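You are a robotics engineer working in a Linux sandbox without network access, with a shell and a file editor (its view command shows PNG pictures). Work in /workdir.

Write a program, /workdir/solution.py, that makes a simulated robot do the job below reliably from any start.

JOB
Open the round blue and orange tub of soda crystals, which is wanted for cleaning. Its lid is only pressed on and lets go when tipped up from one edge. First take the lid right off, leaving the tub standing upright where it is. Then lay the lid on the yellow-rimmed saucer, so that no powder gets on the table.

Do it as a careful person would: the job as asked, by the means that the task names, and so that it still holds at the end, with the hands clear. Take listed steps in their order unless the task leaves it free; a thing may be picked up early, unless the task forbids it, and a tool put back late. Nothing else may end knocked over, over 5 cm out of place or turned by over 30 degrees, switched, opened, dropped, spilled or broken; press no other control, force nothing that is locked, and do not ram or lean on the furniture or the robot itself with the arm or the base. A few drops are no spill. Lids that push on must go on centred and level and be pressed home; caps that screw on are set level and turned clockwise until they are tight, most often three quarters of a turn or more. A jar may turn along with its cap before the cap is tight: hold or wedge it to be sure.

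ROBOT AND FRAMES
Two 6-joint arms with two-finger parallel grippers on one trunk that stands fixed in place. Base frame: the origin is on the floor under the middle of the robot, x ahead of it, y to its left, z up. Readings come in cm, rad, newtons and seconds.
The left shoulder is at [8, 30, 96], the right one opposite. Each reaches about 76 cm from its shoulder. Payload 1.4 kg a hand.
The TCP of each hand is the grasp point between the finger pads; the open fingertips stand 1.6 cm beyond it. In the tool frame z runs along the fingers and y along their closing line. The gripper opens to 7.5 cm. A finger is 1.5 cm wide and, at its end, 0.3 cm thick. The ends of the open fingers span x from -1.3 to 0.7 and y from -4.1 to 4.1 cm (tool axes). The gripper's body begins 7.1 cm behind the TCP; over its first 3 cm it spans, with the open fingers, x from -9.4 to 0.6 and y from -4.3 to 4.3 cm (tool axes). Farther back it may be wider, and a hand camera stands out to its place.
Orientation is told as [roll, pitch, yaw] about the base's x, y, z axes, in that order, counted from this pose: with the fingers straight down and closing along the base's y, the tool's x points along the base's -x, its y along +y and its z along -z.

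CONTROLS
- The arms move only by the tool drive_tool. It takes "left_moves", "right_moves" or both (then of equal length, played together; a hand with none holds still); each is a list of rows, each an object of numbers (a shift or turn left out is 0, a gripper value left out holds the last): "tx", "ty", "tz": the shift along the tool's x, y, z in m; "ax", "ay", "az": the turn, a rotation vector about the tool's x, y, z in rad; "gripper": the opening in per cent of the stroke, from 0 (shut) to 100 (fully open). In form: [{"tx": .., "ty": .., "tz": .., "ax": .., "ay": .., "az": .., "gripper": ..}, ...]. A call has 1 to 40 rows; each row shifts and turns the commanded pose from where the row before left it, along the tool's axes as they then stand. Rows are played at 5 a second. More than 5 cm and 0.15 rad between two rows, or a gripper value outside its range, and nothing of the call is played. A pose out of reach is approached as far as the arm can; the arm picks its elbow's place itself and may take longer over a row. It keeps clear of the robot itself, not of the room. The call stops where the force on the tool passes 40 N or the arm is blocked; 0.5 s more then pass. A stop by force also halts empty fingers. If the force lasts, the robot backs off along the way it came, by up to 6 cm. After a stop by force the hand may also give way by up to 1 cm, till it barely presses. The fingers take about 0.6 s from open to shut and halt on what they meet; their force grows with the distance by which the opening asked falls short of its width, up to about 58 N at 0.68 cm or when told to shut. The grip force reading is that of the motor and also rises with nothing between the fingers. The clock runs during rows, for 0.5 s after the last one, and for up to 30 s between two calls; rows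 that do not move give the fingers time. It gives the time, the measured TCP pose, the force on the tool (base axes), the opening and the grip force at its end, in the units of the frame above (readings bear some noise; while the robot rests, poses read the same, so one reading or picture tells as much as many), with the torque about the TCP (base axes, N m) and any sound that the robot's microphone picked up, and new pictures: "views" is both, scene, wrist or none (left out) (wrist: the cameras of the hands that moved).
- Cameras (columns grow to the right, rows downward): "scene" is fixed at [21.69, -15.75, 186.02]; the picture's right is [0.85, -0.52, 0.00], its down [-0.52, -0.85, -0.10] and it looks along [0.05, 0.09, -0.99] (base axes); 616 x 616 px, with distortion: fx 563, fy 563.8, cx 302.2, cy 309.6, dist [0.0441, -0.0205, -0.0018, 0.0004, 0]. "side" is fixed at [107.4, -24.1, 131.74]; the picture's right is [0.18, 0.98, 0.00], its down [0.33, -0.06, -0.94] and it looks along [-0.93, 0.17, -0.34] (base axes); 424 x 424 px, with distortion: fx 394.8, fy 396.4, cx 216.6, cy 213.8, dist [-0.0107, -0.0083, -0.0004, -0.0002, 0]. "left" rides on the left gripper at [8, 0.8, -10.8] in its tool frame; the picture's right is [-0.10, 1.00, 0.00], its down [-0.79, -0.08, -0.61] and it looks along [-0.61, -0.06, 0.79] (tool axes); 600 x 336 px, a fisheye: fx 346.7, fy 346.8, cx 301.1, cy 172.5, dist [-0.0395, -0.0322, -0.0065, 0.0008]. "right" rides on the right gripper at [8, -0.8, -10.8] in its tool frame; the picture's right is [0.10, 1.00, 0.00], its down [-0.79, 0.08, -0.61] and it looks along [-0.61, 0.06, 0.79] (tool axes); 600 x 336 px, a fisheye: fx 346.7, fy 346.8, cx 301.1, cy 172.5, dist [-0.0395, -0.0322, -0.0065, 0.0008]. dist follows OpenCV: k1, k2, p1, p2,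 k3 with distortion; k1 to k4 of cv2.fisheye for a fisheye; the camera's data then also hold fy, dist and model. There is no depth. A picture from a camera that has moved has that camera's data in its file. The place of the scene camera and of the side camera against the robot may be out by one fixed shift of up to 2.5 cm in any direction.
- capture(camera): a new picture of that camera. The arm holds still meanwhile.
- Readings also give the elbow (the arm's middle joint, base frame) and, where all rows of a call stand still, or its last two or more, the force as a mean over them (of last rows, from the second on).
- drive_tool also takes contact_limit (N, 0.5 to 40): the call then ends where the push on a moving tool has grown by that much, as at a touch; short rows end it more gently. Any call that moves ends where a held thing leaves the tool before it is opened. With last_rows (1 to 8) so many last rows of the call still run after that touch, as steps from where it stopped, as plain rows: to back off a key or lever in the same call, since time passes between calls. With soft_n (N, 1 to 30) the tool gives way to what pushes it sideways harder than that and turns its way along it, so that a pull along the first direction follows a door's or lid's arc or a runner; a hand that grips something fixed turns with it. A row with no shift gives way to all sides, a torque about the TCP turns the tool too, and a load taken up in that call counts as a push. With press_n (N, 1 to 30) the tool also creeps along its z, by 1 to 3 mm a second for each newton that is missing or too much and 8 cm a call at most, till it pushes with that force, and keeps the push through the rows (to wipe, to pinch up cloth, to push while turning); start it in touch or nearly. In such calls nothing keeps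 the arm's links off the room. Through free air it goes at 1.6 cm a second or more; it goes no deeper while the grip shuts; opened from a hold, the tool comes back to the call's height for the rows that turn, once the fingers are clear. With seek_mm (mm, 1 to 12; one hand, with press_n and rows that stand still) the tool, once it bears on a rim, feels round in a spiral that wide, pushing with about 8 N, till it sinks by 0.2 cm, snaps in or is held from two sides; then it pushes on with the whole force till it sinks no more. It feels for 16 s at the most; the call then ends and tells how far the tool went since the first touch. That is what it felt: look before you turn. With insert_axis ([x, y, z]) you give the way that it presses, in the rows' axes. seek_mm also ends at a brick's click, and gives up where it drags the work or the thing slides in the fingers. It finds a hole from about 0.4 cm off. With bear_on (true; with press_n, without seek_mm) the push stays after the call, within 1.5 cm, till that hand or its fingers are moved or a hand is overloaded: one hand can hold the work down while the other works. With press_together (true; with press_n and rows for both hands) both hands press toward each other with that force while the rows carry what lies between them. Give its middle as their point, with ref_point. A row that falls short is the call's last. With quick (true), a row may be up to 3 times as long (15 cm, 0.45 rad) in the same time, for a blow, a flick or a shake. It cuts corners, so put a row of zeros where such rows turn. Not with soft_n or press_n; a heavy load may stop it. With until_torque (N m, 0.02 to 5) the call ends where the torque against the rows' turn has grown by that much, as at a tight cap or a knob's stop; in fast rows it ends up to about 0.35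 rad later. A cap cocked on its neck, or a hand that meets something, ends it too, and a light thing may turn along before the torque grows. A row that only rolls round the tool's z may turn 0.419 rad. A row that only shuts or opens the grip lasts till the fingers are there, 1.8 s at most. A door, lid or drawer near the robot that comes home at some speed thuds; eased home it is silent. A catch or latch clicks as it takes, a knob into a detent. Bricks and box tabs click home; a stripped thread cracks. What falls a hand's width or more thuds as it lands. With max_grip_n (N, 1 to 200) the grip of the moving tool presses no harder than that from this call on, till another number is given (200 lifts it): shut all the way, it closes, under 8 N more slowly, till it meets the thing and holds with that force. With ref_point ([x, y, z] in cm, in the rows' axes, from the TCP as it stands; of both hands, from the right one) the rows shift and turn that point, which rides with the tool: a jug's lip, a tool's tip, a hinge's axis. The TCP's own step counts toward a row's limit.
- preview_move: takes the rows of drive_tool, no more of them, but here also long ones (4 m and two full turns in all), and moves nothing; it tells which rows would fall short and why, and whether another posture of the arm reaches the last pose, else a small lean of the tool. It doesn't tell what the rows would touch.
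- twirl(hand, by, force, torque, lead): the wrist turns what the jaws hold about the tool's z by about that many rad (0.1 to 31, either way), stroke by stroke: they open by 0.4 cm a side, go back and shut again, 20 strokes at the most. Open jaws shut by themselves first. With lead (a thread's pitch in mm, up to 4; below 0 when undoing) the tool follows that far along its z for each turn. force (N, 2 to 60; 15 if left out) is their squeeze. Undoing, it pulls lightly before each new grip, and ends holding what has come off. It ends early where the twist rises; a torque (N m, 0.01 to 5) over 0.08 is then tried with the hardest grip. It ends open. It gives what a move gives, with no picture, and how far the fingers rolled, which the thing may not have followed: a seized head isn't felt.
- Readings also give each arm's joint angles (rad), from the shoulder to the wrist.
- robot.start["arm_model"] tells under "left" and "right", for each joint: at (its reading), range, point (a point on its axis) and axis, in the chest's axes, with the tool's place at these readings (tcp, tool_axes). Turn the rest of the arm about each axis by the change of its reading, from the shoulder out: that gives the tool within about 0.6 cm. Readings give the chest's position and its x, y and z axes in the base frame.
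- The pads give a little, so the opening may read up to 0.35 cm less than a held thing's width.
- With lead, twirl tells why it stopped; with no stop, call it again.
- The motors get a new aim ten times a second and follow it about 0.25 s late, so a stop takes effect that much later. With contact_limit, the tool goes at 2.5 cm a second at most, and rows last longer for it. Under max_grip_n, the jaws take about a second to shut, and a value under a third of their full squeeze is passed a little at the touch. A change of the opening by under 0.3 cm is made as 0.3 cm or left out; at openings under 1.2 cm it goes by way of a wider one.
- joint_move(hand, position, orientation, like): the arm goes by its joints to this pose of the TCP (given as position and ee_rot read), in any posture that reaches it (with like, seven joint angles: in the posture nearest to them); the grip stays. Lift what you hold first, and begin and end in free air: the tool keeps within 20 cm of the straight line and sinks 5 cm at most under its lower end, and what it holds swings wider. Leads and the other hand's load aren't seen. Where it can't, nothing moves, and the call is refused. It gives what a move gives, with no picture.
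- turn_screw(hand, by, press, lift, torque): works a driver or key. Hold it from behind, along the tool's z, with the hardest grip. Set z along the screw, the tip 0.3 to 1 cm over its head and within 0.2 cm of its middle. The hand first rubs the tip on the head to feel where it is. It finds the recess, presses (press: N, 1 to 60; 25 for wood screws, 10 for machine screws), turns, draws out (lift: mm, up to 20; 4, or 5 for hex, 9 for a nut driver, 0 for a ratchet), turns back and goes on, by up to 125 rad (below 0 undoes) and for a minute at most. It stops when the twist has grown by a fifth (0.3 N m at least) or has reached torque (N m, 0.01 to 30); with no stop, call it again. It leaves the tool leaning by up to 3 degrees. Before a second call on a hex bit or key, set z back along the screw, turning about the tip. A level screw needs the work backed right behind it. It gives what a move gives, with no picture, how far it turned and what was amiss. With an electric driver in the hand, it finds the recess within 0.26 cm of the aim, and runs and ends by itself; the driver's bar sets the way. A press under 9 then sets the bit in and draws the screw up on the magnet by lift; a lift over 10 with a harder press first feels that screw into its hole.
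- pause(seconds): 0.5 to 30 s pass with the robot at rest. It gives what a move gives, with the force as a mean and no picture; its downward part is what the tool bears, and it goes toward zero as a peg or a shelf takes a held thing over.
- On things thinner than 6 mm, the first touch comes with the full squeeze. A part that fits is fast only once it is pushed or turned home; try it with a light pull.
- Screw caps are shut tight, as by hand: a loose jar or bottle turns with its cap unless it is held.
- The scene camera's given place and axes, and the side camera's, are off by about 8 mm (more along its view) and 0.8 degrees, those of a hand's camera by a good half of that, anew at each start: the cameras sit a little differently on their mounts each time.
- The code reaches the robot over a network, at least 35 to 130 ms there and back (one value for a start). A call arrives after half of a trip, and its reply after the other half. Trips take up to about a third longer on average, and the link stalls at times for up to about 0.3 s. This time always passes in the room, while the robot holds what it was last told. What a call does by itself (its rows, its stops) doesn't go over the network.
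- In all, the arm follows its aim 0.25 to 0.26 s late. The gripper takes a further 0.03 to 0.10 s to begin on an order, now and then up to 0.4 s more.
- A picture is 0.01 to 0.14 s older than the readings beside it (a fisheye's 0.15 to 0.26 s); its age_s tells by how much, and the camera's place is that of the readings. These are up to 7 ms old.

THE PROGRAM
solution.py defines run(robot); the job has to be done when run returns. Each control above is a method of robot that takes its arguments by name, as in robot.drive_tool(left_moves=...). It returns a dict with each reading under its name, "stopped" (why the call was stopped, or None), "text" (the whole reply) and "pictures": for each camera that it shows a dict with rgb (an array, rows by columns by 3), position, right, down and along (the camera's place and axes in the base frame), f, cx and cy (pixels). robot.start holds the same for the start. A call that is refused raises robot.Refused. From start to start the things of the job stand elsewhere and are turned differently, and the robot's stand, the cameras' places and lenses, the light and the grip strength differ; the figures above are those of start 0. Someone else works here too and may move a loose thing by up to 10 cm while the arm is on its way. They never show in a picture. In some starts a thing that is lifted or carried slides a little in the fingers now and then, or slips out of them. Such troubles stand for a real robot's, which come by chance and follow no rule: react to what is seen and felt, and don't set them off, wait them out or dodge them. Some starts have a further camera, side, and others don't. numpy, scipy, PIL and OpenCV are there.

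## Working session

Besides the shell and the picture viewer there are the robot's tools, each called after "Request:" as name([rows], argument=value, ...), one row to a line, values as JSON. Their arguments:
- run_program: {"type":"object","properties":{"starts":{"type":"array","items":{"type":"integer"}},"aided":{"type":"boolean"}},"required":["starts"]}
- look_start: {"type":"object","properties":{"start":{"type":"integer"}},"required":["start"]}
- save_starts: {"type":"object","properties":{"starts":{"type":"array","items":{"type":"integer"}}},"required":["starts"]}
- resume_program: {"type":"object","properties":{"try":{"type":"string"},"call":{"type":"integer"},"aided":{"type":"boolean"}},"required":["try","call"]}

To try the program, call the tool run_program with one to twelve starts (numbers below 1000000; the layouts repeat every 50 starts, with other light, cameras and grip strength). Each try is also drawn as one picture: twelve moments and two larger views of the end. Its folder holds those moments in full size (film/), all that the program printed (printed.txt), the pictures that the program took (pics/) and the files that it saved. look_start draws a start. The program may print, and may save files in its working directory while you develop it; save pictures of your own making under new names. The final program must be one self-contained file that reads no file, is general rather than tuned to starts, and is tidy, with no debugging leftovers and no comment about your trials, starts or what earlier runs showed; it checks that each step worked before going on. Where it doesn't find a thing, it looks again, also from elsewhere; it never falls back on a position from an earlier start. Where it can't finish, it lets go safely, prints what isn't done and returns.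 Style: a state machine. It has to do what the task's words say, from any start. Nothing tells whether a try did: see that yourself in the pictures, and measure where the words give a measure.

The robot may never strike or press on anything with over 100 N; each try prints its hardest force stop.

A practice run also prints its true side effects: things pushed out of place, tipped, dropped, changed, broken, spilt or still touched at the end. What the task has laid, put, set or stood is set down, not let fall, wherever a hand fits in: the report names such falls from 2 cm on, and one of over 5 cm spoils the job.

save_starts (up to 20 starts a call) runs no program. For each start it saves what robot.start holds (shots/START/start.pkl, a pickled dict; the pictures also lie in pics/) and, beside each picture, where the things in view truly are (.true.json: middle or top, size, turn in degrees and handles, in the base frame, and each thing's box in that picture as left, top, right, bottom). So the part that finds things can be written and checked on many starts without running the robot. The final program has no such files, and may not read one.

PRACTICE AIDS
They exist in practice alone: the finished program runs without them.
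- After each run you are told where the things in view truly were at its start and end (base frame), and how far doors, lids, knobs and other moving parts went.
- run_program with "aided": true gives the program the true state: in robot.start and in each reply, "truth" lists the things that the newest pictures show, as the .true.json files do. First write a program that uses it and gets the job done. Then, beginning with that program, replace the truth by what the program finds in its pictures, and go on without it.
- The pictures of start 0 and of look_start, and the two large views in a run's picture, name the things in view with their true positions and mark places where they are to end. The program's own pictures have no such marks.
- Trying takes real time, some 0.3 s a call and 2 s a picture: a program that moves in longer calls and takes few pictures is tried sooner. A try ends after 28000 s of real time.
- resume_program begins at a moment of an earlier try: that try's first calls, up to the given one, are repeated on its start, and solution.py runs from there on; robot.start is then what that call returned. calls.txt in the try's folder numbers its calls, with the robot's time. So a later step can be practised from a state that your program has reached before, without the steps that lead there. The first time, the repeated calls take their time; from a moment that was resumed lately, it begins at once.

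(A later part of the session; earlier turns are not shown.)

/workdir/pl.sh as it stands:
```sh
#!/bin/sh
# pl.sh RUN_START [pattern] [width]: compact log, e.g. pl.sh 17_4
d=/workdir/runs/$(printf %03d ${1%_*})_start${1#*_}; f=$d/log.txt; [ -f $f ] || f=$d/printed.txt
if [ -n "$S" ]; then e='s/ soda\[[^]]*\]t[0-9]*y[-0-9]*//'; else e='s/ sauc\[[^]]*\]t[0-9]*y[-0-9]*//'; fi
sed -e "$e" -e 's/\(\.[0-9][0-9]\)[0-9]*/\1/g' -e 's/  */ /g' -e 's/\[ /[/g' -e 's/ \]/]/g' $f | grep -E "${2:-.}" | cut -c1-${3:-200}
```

Request:
run_program(starts=[0,2,3,6,21,29,8,10,11,14], aided=true)

```text
start 0: the program ran to its end; ended at 102 s after 71 calls; force stops 0; side effects: none; picture: runs/035_start0/film.png
truly, at the start (base frame, cm): soda crystals tub middle [42.8, -0.7, 94.0], turned -33.0 degrees; lid middle [42.8, -0.7, 99.2], turned -33.0 degrees; saucer middle [39.6, 17.7, 89.5], turned 117.0 degrees; monitor power button middle [40.8, -76.6, 103.6], slid to -0.0 (shut 0.0, open 0.2); round stool seat middle [9.0, -51.0, 64.3], turned to -0.0 degrees (shut -1350.0, open 4050.0); ramekin middle [65.0, -31.8, 90.9], turned -90.0 degrees
truly, at the end (base frame, cm): soda crystals tub middle [43.1, -1.0, 94.0], turned -35.0 degrees; lid middle [38.8, 18.3, 90.7], turned -16.0 degrees; saucer middle [39.6, 17.7, 89.5], turned 116.0 degrees; monitor power button middle [40.8, -76.6, 103.6], slid to -0.0 (shut 0.0, open 0.2); ramekin middle [65.0, -31.8, 90.9], turned -90.0 degrees
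truly, parts that move: monitor power button slides from 0 (shut) to 2 (open) mm: -0 at the start, -0 to -0 on the way, -0 at the end; round stool seat turns from -1350 (shut) to 4050 (open) degrees: -0 at the start, -0 to -0 on the way, -0 at the end
! Q12+

start 2: the program ran to its end; ended at 174 s after 112 calls; force stops 0; side effects: none; picture: runs/035_start2/film.png
truly, at the start (base frame, cm): soda crystals tub middle [67.5, -23.2, 94.0], turned -27.0 degrees; lid middle [67.5, -23.2, 99.2], turned -27.0 degrees; saucer middle [58.6, -0.1, 89.5], turned 140.0 degrees; round stool seat middle [14.0, -61.0, 64.3], turned to -0.0 degrees (shut -1350.0, open 4050.0)
truly, at the end (base frame, cm): soda crystals tub middle [68.5, -23.5, 94.0], turned -27.0 degrees; lid middle [68.2, -21.4, 99.6], turned -28.0 degrees; saucer middle [58.6, -0.1, 89.5], turned 139.0 degrees; ramekin middle [73.9, -47.0, 90.9], turned -90.0 degrees
truly, parts that move: round stool seat turns from -1350 (shut) to 4050 (open) degrees: -0 at the start, -0 to -0 on the way, -0 at the end
Not done: stopped in row 1 (left hand): the arm was blocked (hand on something outside); the commanded pose is now the measured one
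Not done: stopped in row 1 (left hand): the arm was blocked (hand on something outside); the commanded pose is now the measured one
Not done: the tub is not where it was
Not done: the tub is not where it was
! Q5+

start 3: the program ran to its end; ended at 146 s after 89 calls; force stops 0; side effects: tub with lid/cap is still touched; picture: runs/035_start3/film.png
truly, at the start (base frame, cm): soda crystals tub middle [68.9, -20.8, 94.0], turned -126.0 degrees; lid middle [68.9, -20.8, 99.2], turned -126.0 degrees; saucer middle [64.4, -1.7, 89.5], turned -156.0 degrees; round stool seat middle [14.0, -61.0, 64.3], turned to -0.0 degrees (shut -1350.0, open 4050.0)
truly, at the end (base frame, cm): soda crystals tub middle [69.8, -21.5, 94.0], turned -129.0 degrees; lid middle [36.1, 30.0, 102.2], turned -2.0 degrees; saucer middle [64.4, -1.7, 89.5], turned -156.0 degrees; ramekin middle [73.0, -47.0, 90.9], turned -90.0 degrees
truly, parts that move: round stool seat turns from -1350 (shut) to 4050 (open) degrees: -0 at the start, -0 to -0 on the way, -0 at the end
Not done: the saucer is not where it was
Not done: the tub is not where it was
Not done: the tub is not where it was
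Not done: the tub is not where it was
! Q8+

start 6: the program ran to its end; ended at 103 s after 68 calls; force stops 0; side effects: none; picture: runs/035_start6/film.png
truly, at the start (base frame, cm): soda crystals tub middle [67.5, 12.7, 94.0], turned 80.0 degrees; lid middle [67.5, 12.7, 99.2], turned 80.0 degrees; saucer middle [67.7, -16.4, 89.5], turned 178.0 degrees; patterned cushion middle [45.0, 51.8, 81.5]; backed stool seat middle [51.6, 45.3, 68.7], turned to -0.0 degrees (shut -1350.0, open 4050.0)
truly, at the end (base frame, cm): soda crystals tub middle [68.0, 12.7, 94.0], turned 81.0 degrees; lid middle [66.7, -18.0, 90.7], turned 133.0 degrees; saucer middle [67.4, -16.9, 89.5], turned 175.0 degrees; patterned cushion middle [45.0, 51.8, 81.5]
truly, parts that move: backed stool seat turns from -1350 (shut) to 4050 (open) degrees: -0 at the start, -0 to -0 on the way, -0 at the end
! Q10+

start 21: the program ran to its end; ended at 102 s after 73 calls; force stops 0; side effects: none; picture: runs/035_start21/film.png
truly, at the start (base frame, cm): soda crystals tub middle [72.1, -10.9, 94.0], turned -17.0 degrees; lid middle [72.1, -10.9, 99.2], turned -17.0 degrees; saucer middle [54.4, -0.5, 89.5], turned -26.0 degrees; ramekin middle [80.0, -40.4, 90.9], turned -90.0 degrees; round stool seat middle [24.0, -61.0, 64.3], turned to -0.0 degrees (shut -1350.0, open 4050.0)
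truly, at the end (base frame, cm): soda crystals tub middle [72.6, -11.3, 94.0], turned -20.0 degrees; lid middle [53.9, 0.1, 90.7], turned -34.0 degrees; saucer middle [54.3, -0.4, 89.5], turned -25.0 degrees
truly, parts that move: round stool seat turns from -1350 (shut) to 4050 (open) degrees: -0 at the start, -0 to -0 on the way, -0 at the end
! Q10+

start 29: the program ran to its end; ended at 175 s after 112 calls; force stops 0; side effects: tub with lid/cap is still touched; picture: runs/035_start29/film.png
truly, at the start (base frame, cm): soda crystals tub middle [57.7, -20.5, 94.0], turned -35.0 degrees; lid middle [57.7, -20.5, 99.2], turned -35.0 degrees; saucer middle [68.7, 8.8, 89.5], turned -167.0 degrees; ramekin middle [70.0, -35.7, 90.9], turned -90.0 degrees; round stool seat middle [14.0, -61.0, 64.3], turned to -0.0 degrees (shut -1350.0, open 4050.0)
truly, at the end (base frame, cm): soda crystals tub middle [58.8, -21.3, 94.0], turned -38.0 degrees; lid middle [35.8, 30.2, 101.5], turned 170.0 degrees; saucer middle [68.7, 8.8, 89.5], turned -167.0 degrees; ramekin middle [70.0, -35.7, 90.9], turned -90.0 degrees
truly, parts that move: round stool seat turns from -1350 (shut) to 4050 (open) degrees: -0 at the start, -0 to -0 on the way, -0 at the end
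Not done: the saucer is not where it was
Not done: the tub is not where it was
Not done: the tub is not where it was
Not done: the tub is not where it was
! Q8- Q13+

start 8: the program ran to its end; ended at 98 s after 67 calls; force stops 0; side effects: none; picture: runs/035_start8/film.png
truly, at the start (base frame, cm): soda crystals tub middle [52.5, -17.9, 94.0], turned -50.0 degrees; lid middle [52.5, -17.9, 99.2], turned -50.0 degrees; saucer middle [38.8, 21.9, 89.5], turned -80.0 degrees; monitor power button middle [40.8, -76.6, 103.6], slid to -0.0 (shut 0.0, open 0.2); round stool seat middle [9.0, -51.0, 64.3], turned to -0.0 degrees (shut -1350.0, open 4050.0)
truly, at the end (base frame, cm): soda crystals tub middle [53.6, -19.1, 94.0], turned -44.0 degrees; lid middle [54.5, -18.4, 99.6], turned -23.0 degrees; saucer middle [38.8, 23.1, 89.5], turned -83.0 degrees; ramekin middle [65.0, -32.8, 90.9], turned -90.0 degrees
truly, parts that move: monitor power button slides from 0 (shut) to 2 (open) mm: -0 at the start, -0 to -0 on the way, -0 at the end; round stool seat turns from -1350 (shut) to 4050 (open) degrees: -0 at the start, -0 to -0 on the way, -0 at the end
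Not done: the saucer is not where it was
Not done: stopped in row 17 (right hand): the held thing left the tool; the commanded pose is now the measured one
! Q11+

start 10: the program ran to its end; ended at 98 s after 68 calls; force stops 0; side effects: none; picture: runs/035_start10/film.png
truly, at the start (base frame, cm): soda crystals tub middle [61.1, -14.2, 94.0], turned -15.0 degrees; lid middle [61.1, -14.2, 99.2], turned -15.0 degrees; saucer middle [43.6, 3.0, 89.5], turned -17.0 degrees; monitor power button middle [40.8, -86.6, 103.6], slid to -0.0 (shut 0.0, open 0.2); ramekin middle [65.0, -43.9, 90.9], turned -90.0 degrees; round stool seat middle [9.0, -61.0, 64.3], turned to -0.0 degrees (shut -1350.0, open 4050.0)
truly, at the end (base frame, cm): soda crystals tub middle [61.9, -14.7, 94.0], turned -18.0 degrees; lid middle [43.0, 3.7, 90.7], turned 8.0 degrees; saucer middle [43.6, 2.9, 89.5], turned -17.0 degrees; ramekin middle [65.0, -43.9, 90.9], turned -90.0 degrees
truly, parts that move: monitor power button slides from 0 (shut) to 2 (open) mm: -0 at the start, -0 to -0 on the way, -0 at the end; round stool seat turns from -1350 (shut) to 4050 (open) degrees: -0 at the start, -0 to -0 on the way, -0 at the end
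! Q9+

start 11: the program ran to its end; ended at 142 s after 73 calls; force stops 0; side effects: tub with lid/cap on the floor; tub with lid/cap was dropped, not set down; picture: runs/035_start11/film.png
truly, at the start (base frame, cm): soda crystals tub middle [64.7, -3.2, 94.0], turned 8.0 degrees; lid middle [64.7, -3.2, 99.2], turned 8.0 degrees; saucer middle [60.7, 25.0, 89.5], turned -3.0 degrees; monitor power button middle [40.8, -76.6, 103.6], slid to -0.0 (shut 0.0, open 0.2); round stool seat middle [9.0, -51.0, 64.3], turned to -0.0 degrees (shut -1350.0, open 4050.0)
truly, at the end (base frame, cm): 
truly, parts that move: monitor power button slides from 0 (shut) to 2 (open) mm: -0 at the start, -0 to -0 on the way, -0 at the end; round stool seat turns from -1350 (shut) to 4050 (open) degrees: -0 at the start, -0 to -0 on the way, -0 at the end
Not done: stopped in row 7 (left hand): the held thing left the tool; the commanded pose is now the measured one
Not done: the tub is not where it was
Not done: the tub is not where it was
Not done: the tub is not where it was
! Q12+

start 14: the program ran to its end; ended at 103 s after 73 calls; force stops 0; side effects: none; picture: runs/035_start14/film.png
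truly, at the start (base frame, cm): soda crystals tub middle [59.7, -5.0, 94.0], turned -139.0 degrees; lid middle [59.7, -5.0, 99.2], turned -139.0 degrees; saucer middle [43.5, 20.6, 89.5], turned -14.0 degrees; monitor power button middle [40.8, -81.6, 103.6], slid to -0.0 (shut 0.0, open 0.2); round stool seat middle [9.0, -56.0, 64.3], turned to -0.0 degrees (shut -1350.0, open 4050.0); ramekin middle [65.0, -36.8, 90.9], turned -90.0 degrees
truly, at the end (base frame, cm): soda crystals tub middle [60.9, -5.2, 94.0], turned -141.0 degrees; lid middle [43.0, 20.6, 90.7], turned -74.0 degrees; saucer middle [43.6, 20.8, 89.5], turned -14.0 degrees; ramekin middle [65.0, -36.8, 90.9], turned -90.0 degrees
truly, parts that move: monitor power button slides from 0 (shut) to 2 (open) mm: -0 at the start, -0 to -0 on the way, -0 at the end; round stool seat turns from -1350 (shut) to 4050 (open) degrees: -0 at the start, -0 to -0 on the way, -0 at the end
! Q10+
```

```bash
cd /workdir; for s in 11 8; do echo == $s; S=1 ./pl.sh 35_$s . 200 | sed -n '/^pinch/,/^survey/p' | head -42; done
```

```text
== 11
pinch
 #41 cap left lid[65.1,-3.3,99.3]t0y5 sauc[60.7,25.0,89.5]t0y-3
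 fit tub [66.73 -3.41 98.67] d[-0.26 -0.16 0.18] n[2.46 0.04] 95 0.74
 fit tub [66.73 -3.41 98.67] d[-0.09 0.39 0.09] n[2.45 0.01] 95 0.74
 fit tub [65.84 -3.69 98.74] d[0.94 -1.38 -0.2] n[1.77 0.08] 73 0.61
 fit tub [66.73 -3.41 98.67] d[-2.37 -0.07 0.04] n[2.48 0.06] 96 0.74
 locate [66.71 -3.41 98.79]
 #42 t71 | l [63.82 3.26 98.27] e[-0.26 0.15 0.28] w2.83 F[-12 2 1] m0.31 lid[65.1,-3.3,99.3]t0y5 sauc[60.7,25.0,89.5]t0y-3
 #43 t72 | l [64.18 2.45 98.22] e[-0.24 0.14 0.49] w2.83 F[-8 2 1] m0.33 lid[65.1,-3.3,99.3]t0y5 sauc[60.7,25.0,89.5]t0y-3
 #44 t74 | l [64.76 1.63 98.35] e[-0.12 0.44 0.58] w2.84 F[-9 3 1] m0.34 lid[65.1,-3.4,99.3]t0y5 sauc[60.7,25.0,89.5]t0y-3
 #45 t75 | l [64.84 1.58 98.38] e[-0.04 0.67 0.49] w2.83 F[-6 4 1] m0.34 lid[65.1,-3.4,99.3]t0y5 sauc[60.7,25.0,89.5]t0y-3
 #46 t77 | l [64.86 1.57 98.35] e[-0.02 0.66 0.45] w0.86 F[-7 2 1] m0.34 lid[65.2,-3.5,99.4]t1y5 sauc[60.7,25.0,89.5]t0y-3
lift
 #47 cap left lid[65.2,-3.5,99.4]t1y5 sauc[60.7,25.0,89.5]t0y-3
 fit tub [66.95 -3.57 98.7] d[0.23 -0.16 -0.02] n[2.62 0.24] 71 0.72
 #48 t79 | l [64.77 1.62 99.04] e[-0.08 0.09 -1.41] w0.86 F[1 -1 -3] m0.34 lid[65.1,-3.5,100.0]t1y5 sauc[60.7,25.0,89.5]t0y-3
 #49 cap left lid[65.1,-3.5,100.0]t1y5 sauc[60.7,25.0,89.5]t0y-3
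 fit body [68.08 -5.06 97.59] d[1.13 -1.48 -1.11] n[9.64 -5.41] 59 0.74
 lid_gap 0.87
 #50 t82 | l [65. 1.67 103.21] e[0.15 0.09 -1.4] w0.88 F[2 -1 -2] m0.34 lid[65.2,-3.3,102.0]t22y6 sauc[60.7,25.0,89.5]t0y-3
carry
 #51 STOP stopped in row 7 (left hand): the held thing left the tool; the commanded pose is now the measured one []
 #51 t85 | l [65.03 12.81 104.52] e[0.02 -0.05 -0.05] w0.00 F[1 0 0] m0.51 lid[105.8,7.0,6.3]t116y113 sauc[60.7,25.0,89.5]t0y-3
Not done: stopped in row 7 (left hand): the held thing left the tool; the commanded pose is now the measured one
recover
 #52 t86 | l [62.47 14.44 104.43] e[0.24 -0.12 -0.57] w0.00 F[4 -2 -1] m0.51 
survey
== 8
pinch
 #42 cap right lid[52.9,-18.1,99.3]t0y-53 sauc[38.8,21.9,89.5]t0y-80
 fit tub [53.87 -18.27 99.41] d[-0.18 -0.21 0.17] n[0.6 1.15] 134 0.73
 fit tub [53.87 -18.27 99.4] d[-0.47 0.29 0.07] n[0.61 1.15] 135 0.74
 fit tub [53.87 -18.27 99.41] d[1.91 -0.54 0.07] n[0.59 1.15] 133 0.73
 fit tub [52.81 -20.67 99.36] d[0.9 -0.14 0.02] n[1.69 0.9] 74 0.41
 locate [53.86 -18.29 99.54]
 #43 t64 | r [47.16 -21.21 98.86] e[-0.15 -0.17 0.1] w2.81 F[-3 -2 1] m0.34 lid[52.9,-18.1,99.3]t0y-53 sauc[38.8,21.9,89.5]t0y-80
 #44 t65 | r [47.83 -20.67 98.9] e[-0.27 -0.1 0.2] w2.81 F[-4 -1 1] m0.36 lid[52.9,-18.1,99.3]t0y-53 sauc[38.8,21.9,89.5]t0y-80
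 #45 t66 | r [48.02 -20.84 99.19] e[-0.13 -0.03 -0.37] w2.81 F[1 1 -3] m0.35 lid[52.9,-18.1,99.3]t0y-53 sauc[38.8,21.9,89.5]t0y-80
 #46 t67 | r [48.95 -20.26 98.88] e[-0.31 -0.08 0.08] w2.81 F[-8 0 3] m0.36 lid[53.1,-17.9,99.3]t0y-54 sauc[38.8,21.9,89.5]t0y-80
 #47 t69 | r [49.03 -20.23 98.96] e[-0.34 -0.07 -0.8] w2.81 F[-2 -2 -3] m0.37 lid[53.2,-17.9,99.3]t0y-54 sauc[38.8,21.9,89.5]t0y-80
 #48 t71 | r [49.09 -20.24 99.04] e[-0.28 -0.07 -0.72] w0.89 F[-2 -1 0] m0.37 lid[53.5,-17.8,99.5]t2y-55 sauc[38.8,21.9,89.5]t0y-80
lift
 #49 cap right lid[53.5,-17.8,99.5]t2y-55 sauc[38.8,21.9,89.5]t0y-80
 fit tub [53.96 -17.95 99.68] d[0.09 0.33 0.23] n[-1.12 -0.25] 96 0.64
 #50 t73 | r [49.13 -20.27 100.46] e[-0.12 -0.08 -0.57] w0.89 F[0 -1 -3] m0.44 lid[53.5,-17.8,101.0]t2y-55 sauc[38.8,21.9,89.5]t0y-80
 #51 cap right lid[53.5,-17.8,101.0]t2y-55 sauc[38.8,21.9,89.5]t0y-80
 fit body [54.5 -17.89 99.34] d[0.53 0.06 -0.34] n[0.41 0.98] 92 0.84
 lid_gap 1.67
 #52 t76 | r [48.94 -20.26 104.22] e[-0.14 -0.06 -0.48] w0.86 F[-1 0 -2] m0.50 lid[52.5,-18.1,101.6]t32y-57 sauc[38.8,21.9,89.5]t0y-80
carry
 #53 t80 | r [39.51 17.91 104.61] e[0.12 -0.27 0.26] w0.86 F[-4 -3 0] m0.43 lid[38.9,21.9,101.3]t34y8 sauc[38.8,21.9,89.5]t0y-80
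 #54 t82 | r [39.54 18.21 102.96] e[0.32 -0.1 -1.21] w0.86 F[0 0 -1] m0.46 lid[39.0,21.4,98.7]t48y6 sauc[38.8,21.9,89.5]t0y-80
 #55 cap right lid[39.0,21.4,98.7]t48y6 sauc[38.8,21.9,89.5]t0y-80
 fit saucer [39.34 22.36 90.35] d[-0.25 -0.13 -0.1] n[-0.83 -0.56] 75 1.00
 locate [39.15 22.23 90.31]
 #56 t84 | r [39.17 17.11 97.85] e[0.02 0.2 1.2] w0.86 F[-1 0 2] m0.44 lid[38.5,20.6,93.8]t45y7 sauc[38.8,21.9,89.5]t0y-80
 #57 t85 | r [39. 17.25 97.81] e[0.02 0.06 1.49] w0.86 F[-2 -2 2] m0.44 lid[38.5,20.6,93.8]t45y7 sauc[38.8,21.9,89.5]t0y-80
 #58 t86 | r [39.19 17.11 97.78] e[-0.17 0.23 1.89] w0.86 F[-2 -1 2] m0.44 lid[38.5,20.6,93.8]t45y7 sauc[38.8,21.9,89.5]t0y-80
 #59 t87 | r [39.03 17.25 97.77] e[0.09 0.14 2.14] w0.86 F[-3 -1 2] m0.44 lid[38.5,20.6,93.8]t45y7 sauc[38.8,21.9,89.5]t0y-80
 #60 cap right lid[38.5,20.6,93.8]t45y7 sauc[38.8,21.9,89.5]t0y-80
 fit saucer [39.31 22.35 90.23] d[0.05 0.04 -0.14] n[-0.76 -0.5] 47 0.64
 fit saucer [39.32 22.35 90.22] d[-0.63 -0.84 1.] n[-0.77 -0.52] 47 0.63
 fit saucer [39.31 22.34 90.23] d[0.81 0.57 -0.5] n[-0.76 -0.49] 47 0.64
 fit saucer [41.59 28.33 91.71] d[0.95 3.68 -0.82] n[-8.55 -4.73] 18 0.30
 locate [39.21 22.28 90.18]
 #61 t88 | r [39.33 17.25 97.11] e[0.02 0.35 3.88] w0.84 F[-1 -1 6] m0.42 lid[38.8,20.9,93.5]t41y9 sauc[38.9,22.4,89.5]t0y-82
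 #62 t89 | r [39.24 17.17 96.17] e[0.33 0.16 3.31] w0.86 F[-2 -2 4] m0.42 lid[38.8,21.2,93.1]t35y10 sauc[38.8,23.0,89.5]t0y-83
 #63 t90 | r [39.22 17.14 95.95] e[0.54 -0.02 3.13] w0.86 F[0 -2 4] m0.43 lid[38.7,21.2,93.0]t33y10 sauc[38.8,23.1,89.5]t0y-83
 #64 t91 | r [39.22 17.15 95.91] e[0.58 -0.03 3.11] w0.86 F[-1 -3 4] m0.43 lid[38.7,21.2,92.9]t33y10 sauc[38.8,23.1,89.5]t0y-83
 #65 cap right lid[38.7,21.2,92.9]t33y10 sauc[38.8,23.1,89.5]t0y-83
```

View /workdir/runs/035_start11/film.png

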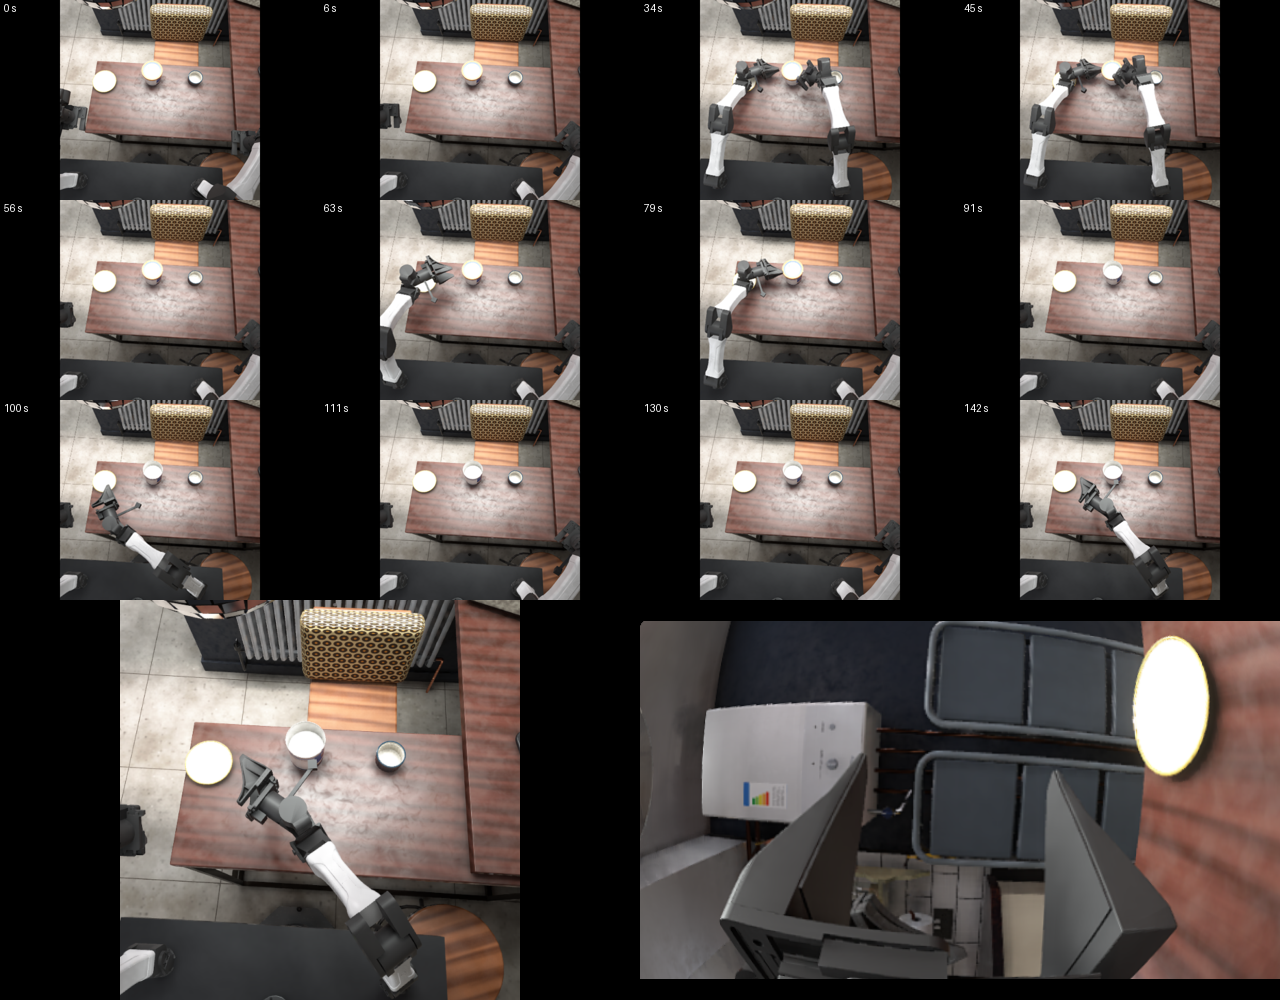

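```bash
cd /workdir; for d in runs/02[3-6]* runs/035*; do f=$d/log.txt; [ -f $f ] || continue; grep -q '^lift' $f || continue; echo "${d#runs/} $(sed -n '/^lift/,/^lay\|^recover/p' $f | grep -E '^  #[0-9]+ t' | head -9 | sed -E 's/.*\| (l|r) .* w([0-9.]+) .*lid\[[^,]*,[^,]*,([0-9.]+)\]t([0-9]+).*/\1\3:t\4/' | tr '\n' ' ') $(grep -B30 -m1 '^pinch' $f | grep PLAN | tail -1 | sed -E 's/.*(left|right) in [-0-9]+ (hd [-0-9]+) dip 2 (s[-0-9]+).*/\2 \3/')"; done; for s in 3 29; do echo == $s; S=1 ./pl.sh 35_$s . 170 | sed -n '/^carry/,/^survey/p' | head -22; done
```

```text
023_start0 l100.2:t3 l104.5:t3 l105.0:t5 l103.2:t8 l96.0:t9 l93.5:t9 l92.8:t10  hd -68 s-1
023_start7 l100.0:t1 l104.1:t0 l104.5:t1 l102.4:t13 l95.7:t13 l93.1:t13 l92.7:t13  hd -75 s-1
025_start0 l100.2:t4 l104.8:t4 l105.4:t6 l103.4:t8 l96.3:t8 l93.7:t8 l93.1:t8  hd -68 s-1
025_start4 l100.4:t2 l104.4:t2 l104.8:t5 l102.9:t8 l96.2:t9 l93.5:t9 l93.0:t10  hd -90 s-1
026_start1 r100.7:t1 r104.3:t0 r104.1:t4 r101.2:t18 r96.2:t10 r93.5:t10 r92.9:t10  hd 38 s1
026_start12 r100.3:t1 r104.1:t2 r104.2:t2 r101.9:t15 r95.7:t14 r93.2:t14 r92.2:t15 r92.9:t15  hd 38 s1
026_start29 l99.9:t4 l101.2:t4 l100.5:t4 l99.7:t5  hd -82 s1
026_start5 l100.2:t2 l104.1:t2 l104.7:t2 l102.6:t13 l95.8:t12 l93.4:t12 l92.7:t12  hd -82 s-1
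026_start6 r99.3:t0 r99.4:t1 r101.0:t1 r104.1:t1 r103.8:t1 r101.8:t13 r96.4:t11 r93.4:t11 r92.8:t11  hd -7 s1
026_start9 l100.0:t3 l104.3:t2 l104.8:t7 l103.2:t7 l96.0:t9 l93.5:t9 l92.4:t12  hd -75 s-1
035_start0 l100.7:t4 l104.4:t4 l104.6:t3 l103.3:t10 l95.9:t11 l93.5:t11 l92.8:t11  hd -68 s-1
035_start10 l99.7:t1 l104.2:t0 l104.8:t2 l102.8:t11 l95.6:t12 l93.0:t12 l93.6:t11 l92.8:t12  hd -75 s-1
035_start11 l100.0:t1 l102.0:t22 l6.3:t116  hd -68 s-1
035_start14 r100.0:t2 r104.6:t2 r105.1:t4 r101.7:t11 r95.7:t12 r93.1:t12 r92.7:t11  hd -15 s1
035_start21 l99.5:t1 l100.8:t2 l104.3:t2 l104.2:t3 l102.2:t11 l95.9:t10 l93.5:t9 l93.0:t10  hd -45 s-1
035_start29 l99.5:t2 l101.1:t2 l104.1:t2 l103.2:t1 l102.2:t14 l96.0:t11 l93.1:t11 l93.1:t11  hd -82 s1
035_start3 l99.5:t0 l101.4:t2 l103.8:t1 l104.3:t3 l102.2:t10 l96.0:t10 l93.0:t10 l93.2:t10  hd -60 s1
035_start6 r99.6:t1 r101.0:t0 r104.0:t0 r103.8:t0 r102.5:t13 r96.4:t11 r93.6:t11 r93.5:t11  hd -7 s1
035_start8 r101.0:t2 r101.6:t32 r101.3:t34 r98.7:t48 r93.8:t45 r93.8:t45 r93.8:t45 r93.8:t45 r93.5:t41  hd 23 s1
== 3
carry
 #60 t92 | l [60.07 0.26 103.29] e[0.21 0.19 -0.59] w0.84 F[3 -2 0] m0.50 lid[64.4,-1.7,104.3]t3y-91 sauc[64.4,-1.7,89.5]t0y-156
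 #61 t93 | l [59.69 -0.16 102.58] e[0.06 0.23 -1.16] w0.84 F[0 0 -2] m0.58 lid[64.1,-2.2,102.2]t10y-91 sauc[64.4,-1.7,89.5]t0y-156
 #62 cap left lid[64.1,-2.2,102.2]t10y-91 sauc[64.4,-1.7,89.5]t0y-156
 fit saucer [64.58 -1.75 89.24] d[-0.1 0.31 0.03] n[1.43 0.53] 82 1.00
 locate [64.92 -1.63 89.35]
 #63 t95 | l [59.87 0.15 96.19] e[-0.23 -0.13 0.63] w0.84 F[-1 -1 2] m0.58 lid[64.2,-2.1,96.0]t10y-92 sauc[64.4,-1.7,89.5]t0y-156
 #64 cap left lid[64.2,-2.1,96.0]t10y-92 sauc[64.4,-1.7,89.5]t0y-156
 fit saucer [64.92 -1.53 89.21] d[0.18 0.16 -0.03] n[1.43 0.43] 71 1.00
 locate [65.1 -1.48 89.33]
 #65 t96 | l [60.02 0.49 93.25] e[-0.28 0. 0.44] w0.84 F[0 1 2] m0.58 lid[64.3,-1.7,93.0]t10y-91 sauc[64.4,-1.7,89.5]t0y-156
 #66 t98 | l [60.05 0.39 93.5] e[-0.29 0.26 -0.24] w0.84 F[-2 3 1] m0.58 lid[64.5,-1.5,93.2]t10y-91 sauc[64.4,-1.7,89.5]t0y-156
 #67 cap left lid[64.5,-1.5,93.2]t10y-91 sauc[64.4,-1.7,89.5]t0y-156
 fit saucer [64.82 -1.64 89.3] d[-0.17 -0.13 0.08] n[1.56 -0.32] 24 1.00
 fit saucer [65.06 -2.05 88.76] d[-0.68 0.52 0.37] n[3.29 -1.2] 26 1.00
 fit saucer [63.84 -1.74 92.92] d[0. 0. 0.] n[1.43 0.43] 0 0.00
 fit saucer [64.47 -1.21 89.99] d[0.61 -0.99 -0.54] n[-0.44 1.35] 22 1.00
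 locate None
Not done: the saucer is not where it was
recover
 #68 t99 | l [57.27 1.51 93.12] e[0.22 0.12 -0.87] w0.84 F[3 -2 -1] m0.59 lid[61.8,-0.3,92.8]t11y-91 sauc[64.4,-1.7,89.5]t0y-156
survey
== 29
carry
 #83 t115 | l [63.58 11.04 103.97] e[0.17 -0.35 -1.05] w0.86 F[3 -2 -1] m0.54 lid[69.0,8.8,103.2]t1y23 sauc[68.7,8.8,89.5]t0y-167
 #84 t117 | l [63.25 11.46 104.2] e[-0.08 -0.1 -1.16] w0.86 F[0 0 -3] m0.55 lid[68.5,9.4,102.2]t14y24 sauc[68.7,8.8,89.5]t0y-167
 #85 cap left lid[68.5,9.4,102.2]t14y24 sauc[68.7,8.8,89.5]t0y-167
 fit saucer [68.54 7.93 90.97] d[-0.03 -0.01 -0.34] n[-1.23 4.11] 90 1.00
 locate [68.25 8.89 90.64]
 #86 t119 | l [63.46 10.55 97.58] e[0.16 0.03 0.65] w0.86 F[0 1 2] m0.56 lid[68.8,8.7,96.0]t11y23 sauc[68.7,8.8,89.5]t0y-167
 #87 cap left lid[68.8,8.7,96.0]t11y23 sauc[68.7,8.8,89.5]t0y-167
 fit saucer [68.32 8.05 90.84] d[-0.08 -0.35 -0.05] n[-1.08 4.14] 77 0.99
 locate [68.19 8.55 90.59]
 #88 t120 | l [63.18 10.42 94.68] e[0.08 0.1 0.53] w0.86 F[1 0 2] m0.56 lid[68.5,8.7,93.1]t11y23 sauc[68.7,8.8,89.5]t0y-167
 #89 t121 | l [63.21 10.44 94.78] e[-0.25 0.21 -0.42] w0.86 F[-3 2 0] m0.56 lid[68.6,8.7,93.1]t11y23 sauc[68.7,8.8,89.5]t0y-167
 #90 cap left lid[68.6,8.7,93.1]t11y23 sauc[68.7,8.8,89.5]t0y-167
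 fit saucer [68.3 8.28 90.82] d[0.04 0.03 -0.01] n[-0.61 3.39] 27 1.00
 fit saucer [68.4 8.06 90.63] d[-0.64 0.93 0.51] n[0.16 3.24] 28 1.00
 fit saucer [68.17 8.56 91.12] d[0.75 0.04 -0.24] n[-1.85 3.76] 26 1.00
 fit saucer [68.25 6.54 93.63] d[0. 0. 0.] n[-1.08 4.13] 0 0.00
 locate None
Not done: the saucer is not where it was
recover
 #91 t123 | l [60.26 11.55 94.36] e[0.04 0.1 -0.86] w0.86 F[4 -1 -2] m0.56 lid[65.6,9.8,92.6]t12y23 sauc[68.7,8.8,89.5]t0y-167
survey
```

```bash
cd /workdir; ./pl.sh 35_2 '^[a-z_]+$|STOP|Not|#[0-9]+ t|PLAN|SQUEEZE|gap' 215 | sed 's/soda\[[^]]*\]t[0-9]*y[-0-9]*//' | awk '/^clamp/{c++} {print}' | sed -n '3,24p;60,100p'
```

```text
sight_tub
 PLAN [68.51 -23.52 100.11] [59.94 0.27 90.91] left in -88 hd -58 dip 3 s0.96 off[0. 0. 0.] | right in 54 hd 54 dip 28 s0.00 off[0. 0. 0.] [np.float64(8.5), np.float64(2.4)]
 #5 t13 | l [64.44 -13.22 109.75] e[-0.11 0.34 0.15] w7.51 F[-7 3 -2] m0.56 | r [59.75 -33.36 105.23] e[-0.4 0.12 0.13] w7.51 F[-4 3 -1] m0.37  lid[67.5,-23.2,99.2]t0y-27
 PLAN [68.51 -23.52 100.11] [59.94 0.27 90.91] left in -88 hd -68 dip -3 s0.98 off[-2.05 -0.8 2.17] | right in 54 hd 54 dip 36 s0.00 off[-0.53 0.71 -0.56] [np.float64(4.4), np.float64(1.5)]
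 #8 t20 | l [64.1 -13.84 113.05] e[-0.2 0.03 1.25] w1.26 F[0 -1 2] m0.52 | r [58.79 -32.14 104.11] e[-0.05 -0.1 -0.44] w7.51 F[5 -2 2] m0.47  lid[67.5,-23.2,99.2]t0y-27
 #11 t24 | l [66.56 -15.65 99.42] e[-0.04 0.05 0.56] w1.26 F[-8 4 2] m0.36 | r [63.86 -28.09 95.74] e[-0.13 -0.29 0.35] w7.51 F[-5 1 -2] m0.28  lid[67.5,-23.2,99.2]t0y-27
clamp
 #13 t25 | l [66.37 -16.85 99.73] e[0. 0.31 0.86] w1.26 F[-8 5 2] m0.28  lid[67.5,-23.2,99.2]t0y-27
 #15 t26 | l [66.26 -17.19 99.37] e[0.04 0.11 -1.38] w1.26 F[2 -1 -1] m0.28  lid[67.5,-23.2,99.2]t0y-27
 #17 t28 | r [64.52 -27.36 96.07] e[-0.07 -0.14 0.53] w7.51 F[-13 3 -3] m0.23  lid[67.5,-23.2,99.2]t0y-27
 #18 t29 | l [66.23 -17.91 100.97] e[-0.08 0.28 1.69] w1.26 F[-9 6 1] m0.20 | r [64.9 -26.58 95.75] e[-0.04 -0.11 0.39] w7.51 F[-8 1 -3] m0.19  lid[67.5,-23.2,99.2]t0y-27
 #19 t30 | l [66.52 -17.86 99.2] e[-0.03 0.1 0.85] w1.26 F[-10 6 2] m0.19  lid[67.5,-23.2,99.2]t0y-27
 #20 t32 | l [66.35 -18.02 98.95] e[0.22 0.12 -1.48] w1.26 F[8 -5 -2] m0.20  lid[67.5,-23.2,99.2]t0y-27
 #21 t33 | l [66.36 -17.9 99.86] e[0.08 -0.05 -1.36] w1.26 F[7 -4 -3] m0.20  lid[67.5,-23.2,99.2]t0y-27
 #22 t35 | l [66.92 -18.28 100.63] e[0.55 0.88 1.51] w1.26 F[-5 4 2] m0.10 | r [65.4 -26.25 95.87] e[-0.13 -0.56 0.45] w7.51 F[-9 0 -3] m0.13  lid[67.7,-23.3,99.2]t0y-29
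 #23 t36 | l [66.56 -18.7 99.98] e[1.27 1.69 1.03] w1.26 F[-10 10 2] m0.11 | r [65.38 -26.07 95.72] e[0.27 -1.84 0.63] w7.51 F[5 -4 2] m0.13  lid[67.7,-23.3,99.2]t0y-29
 #24 t37 | l [66.52 -18.83 100.04] e[2.33 2.74 1.22] w1.26 F[1 5 1] m0.10 | r [65.42 -25.94 95.58] e[0.78 -3.15 0.79] w7.51 F[5 -7 3] m0.11  lid[67.8,-23.3,99.2]t0y-29
 #25 t38 | l [66.43 -19. 100.] e[3.36 3.74 1.33] w1.26 F[-6 10 2] m0.10 | r [65.47 -25.79 95.12] e[1.31 -4.42 0.62] w7.51 F[-12 -6 -1] m0.13  lid[67.8,-23.3,99.2]t0y-29
 #26 t39 | l [66.3 -19.09 100.04] e[4.36 4.76 1.49] w1.26 F[-4 12 1] m0.11 | r [65.49 -25.67 95.04] e[1.86 -5.7 0.82] w7.51 F[-7 -9 1] m0.14  lid[67.8,-23.3,99.2]t0y-29
 #27 t40 | l [66.23 -19.21 100.14] e[5.46 5.73 1.76] w1.26 F[15 0 -1] m0.10 | r [65.52 -25.54 95.03] e[2.44 -6.96 1.05] w7.51 F[5 -13 6] m0.14  lid[67.8,-23.3,99.2]t0y-29
 SQUEEZE 12.0 [(array([-2., -10., -2.]), 0.96), (array([-2., 12., -1.]), 0.71)]
pry
survey
 #61 t91 | l [34.97 29.96 106.76] e[1.15 0.14 -0.28] w3.96 F[3 0 3] m0.22 | r [33.98 -30.07 107.1] e[0.18 -0.25 0.07] w7.51 F[3 0 3] m0.18  lid[68.3,-23.5,99.3]t0y-23
sight_tub
 PLAN [69.22 -23.99 100.11] [59.94 0.27 90.91] left in -88 hd -52 dip 4 s0.96 off[0. 0. 2.44] | right in 54 hd 54 dip 28 s0.00 off[0. 0. -0.31] [np.float64(17.2), np.float64(2.6)]
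 #65 t100 | l [64.18 -14.15 112.54] e[-0.06 0.33 0.48] w7.47 F[-8 6 -1] m0.51 | r [60.68 -33.79 105.06] e[-0.17 0.15 0.26] w7.51 F[-6 3 -2] m0.27  lid[68.3,-23.5,99.3]t0y-23
 PLAN [69.22 -23.99 100.11] [59.94 0.27 90.91] left in -88 hd -58 dip -6 s0.99 off[-2.1 -0.44 2.46] | right in 54 hd 54 dip 28 s0.00 off[-0.52 0.73 -0.42] [np.float64(7.8), np.float64(2.5)]
 #68 t104 | l [62.92 -14.5 113.33] e[-0.25 -0. 1.23] w1.26 F[2 0 2] m0.54 | r [60.34 -33.42 104.36] e[0.01 -0.21 -0.32] w7.51 F[3 -2 2] m0.39  lid[68.3,-23.5,99.3]t0y-23
 #71 t108 | l [67.17 -15.59 99.87] e[-0.22 -0.14 0.72] w1.26 F[-13 9 4] m0.40 | r [64.85 -28.41 96.17] e[-0.16 -0.14 0.72] w7.51 F[-3 0 1] m0.40  lid[68.3,-23.5,99.3]t0y-23
clamp
 #73 t110 | l [67.25 -16.62 99.95] e[0.08 0.36 0.94] w1.26 F[-7 6 2] m0.31  lid[68.3,-23.5,99.3]t0y-23
 #75 t112 | r [65.02 -29.01 95.1] e[-0.04 0.28 0.2] w7.51 F[-7 3 -1] m0.38  lid[68.3,-23.5,99.3]t0y-23
 #76 t113 | r [65.07 -29.31 95.3] e[0.11 0.14 -0.83] w7.51 F[10 -4 1] m0.38  lid[68.3,-23.5,99.3]t0y-23
 #78 t115 | r [65.18 -28.02 96.05] e[-0.03 -0.14 -1.13] w7.51 F[0 0 -2] m0.41  lid[68.3,-23.5,99.3]t0y-23
 #80 t117 | r [65.5 -27.57 96.82] e[0.14 -0.05 1.19] w7.51 F[5 -1 2] m0.31  lid[68.3,-23.5,99.3]t0y-23
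 #81 t118 | r [65.39 -27.81 95.54] e[0.05 0.03 0.64] w7.51 F[0 0 1] m0.33  lid[68.3,-23.5,99.3]t0y-23
 #82 t119 | r [65.18 -27.52 95.56] e[-0.06 -0.12 -1.18] w7.51 F[2 -1 -1] m0.33  lid[68.3,-23.5,99.3]t0y-23
 #83 t120 | r [65.38 -27.85 96.3] e[-0.15 0.09 -1.24] w7.51 F[-4 3 -3] m0.32  lid[68.3,-23.5,99.3]t0y-23
 #84 t122 | l [67.2 -17.7 99.89] e[-0.01 0.2 1.] w1.26 F[-10 6 3] m0.21 | r [65.83 -26.94 96.18] e[-0.07 -0.12 0.53] w7.51 F[-6 1 1] m0.27  lid[68.3,-23.5,99.3]t0y-23
 #85 t123 | l [67.35 -18.54 99.68] e[0.12 0.32 0.83] w1.26 F[-14 11 4] m0.12 | r [66.18 -26.36 95.96] e[-0.28 -0.37 0.39] w7.51 F[-8 0 -1] m0.23  lid[68.3,-23.6,99.3]t0y-23
 #86 t124 | l [67.33 -18.73 99.69] e[1.36 1.68 1.03] w1.26 F[-13 12 3] m0.11 | r [66.26 -26.19 95.6] e[0.31 -1.9 0.43] w7.51 F[-10 0 -2] m0.24  lid[68.4,-23.5,99.3]t0y-23
 #87 t125 | l [67.3 -18.88 99.75] e[2.63 3.02 1.28] w1.26 F[2 4 1] m0.10 | r [66.26 -26.05 95.44] e[0.88 -3.41 0.68] w7.51 F[-1 -5 2] m0.22  lid[68.5,-23.5,99.3]t0y-23
 SQUEEZE 25.0 [(array([-7., 1., -1.]), 0.92), (array([1., 6., -2.]), 0.42)]
pry
 #88 t126 | l [67.28 -18.8 100.38] e[3.11 2.66 -4.82] w1.85 F[9 -1 -6] m0.10  lid[68.5,-23.5,99.3]t0y-23
 #90 t127 | l [67.26 -18.64 101.39] e[3.09 2.81 -3.85] w4.37 F[-5 8 -3] m0.10  lid[68.6,-23.6,99.3]t0y-27
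 lid_gap 0.15
 #92 t128 | l [67.06 -18.71 101.82] e[2.4 3.18 3.26] w1.33 F[4 2 1] m0.09  lid[68.5,-23.3,100.5]t14y-27
unclamp
 #93 t130 | l [67.25 -18.38 101.74] e[0.02 0.46 2.81] w1.29 F[-5 5 2] m0.10 | r [66.37 -26.35 95.18] e[-0.09 -0.35 -0.36] w7.51 F[0 -1 1] m0.22  lid[68.5,-23.3,100.4]t13y-27
 #94 t132 | l [67.01 -15.65 98.73] e[-0.03 -0.31 -1.33] w1.29 F[7 -5 -3] m0.43 | r [64.72 -28.66 95.91] e[0.13 0.15 -0.81] w7.51 F[5 -1 0] m0.39  lid[68.2,-21.3,99.6]t7y-28
survey
 #95 t138 | l [34.12 29.56 107.06] e[0.32 -0.28 0.03] w1.29 F[3 0 2] m0.19 | r [34.07 -29.99 107.05] e[0.26 -0.12 0.02] w7.51 F[3 0 2] m0.20  lid[68.2,-21.4,99.6]t7y-28
sight_lid
 PLAN [69.22 -21.87 100.11] [59.94 0.27 90.91] right in -30 hd -30 dip 2 s1.00 off[0. 0. -0.04]
 #99 t147 | r [61.13 -15.05 110.15] e[-0.01 -0.18 0.59] w7.51 F[0 0 2] m0.32  lid[68.2,-21.4,99.6]t7y-28
Not done: the tub is not where it was
recover
 #101 t150 | r [58.58 -13.55 110.16] e[0.32 -0. -0.48] w7.51 F[4 2 0] m0.27  lid[68.2,-21.4,99.6]t7y-28
survey
 #102 t155 | l [33.85 29.7 107.01] e[0.06 -0.15 -0.01] w1.29 F[2 0 3] m0.18 | r [33.95 -29.85 106.69] e[0.16 0.02 -0.33] w7.51 F[0 0 -2] m0.19  lid[68.2,-21.4,99.6]t7y-28
sight_lid
```

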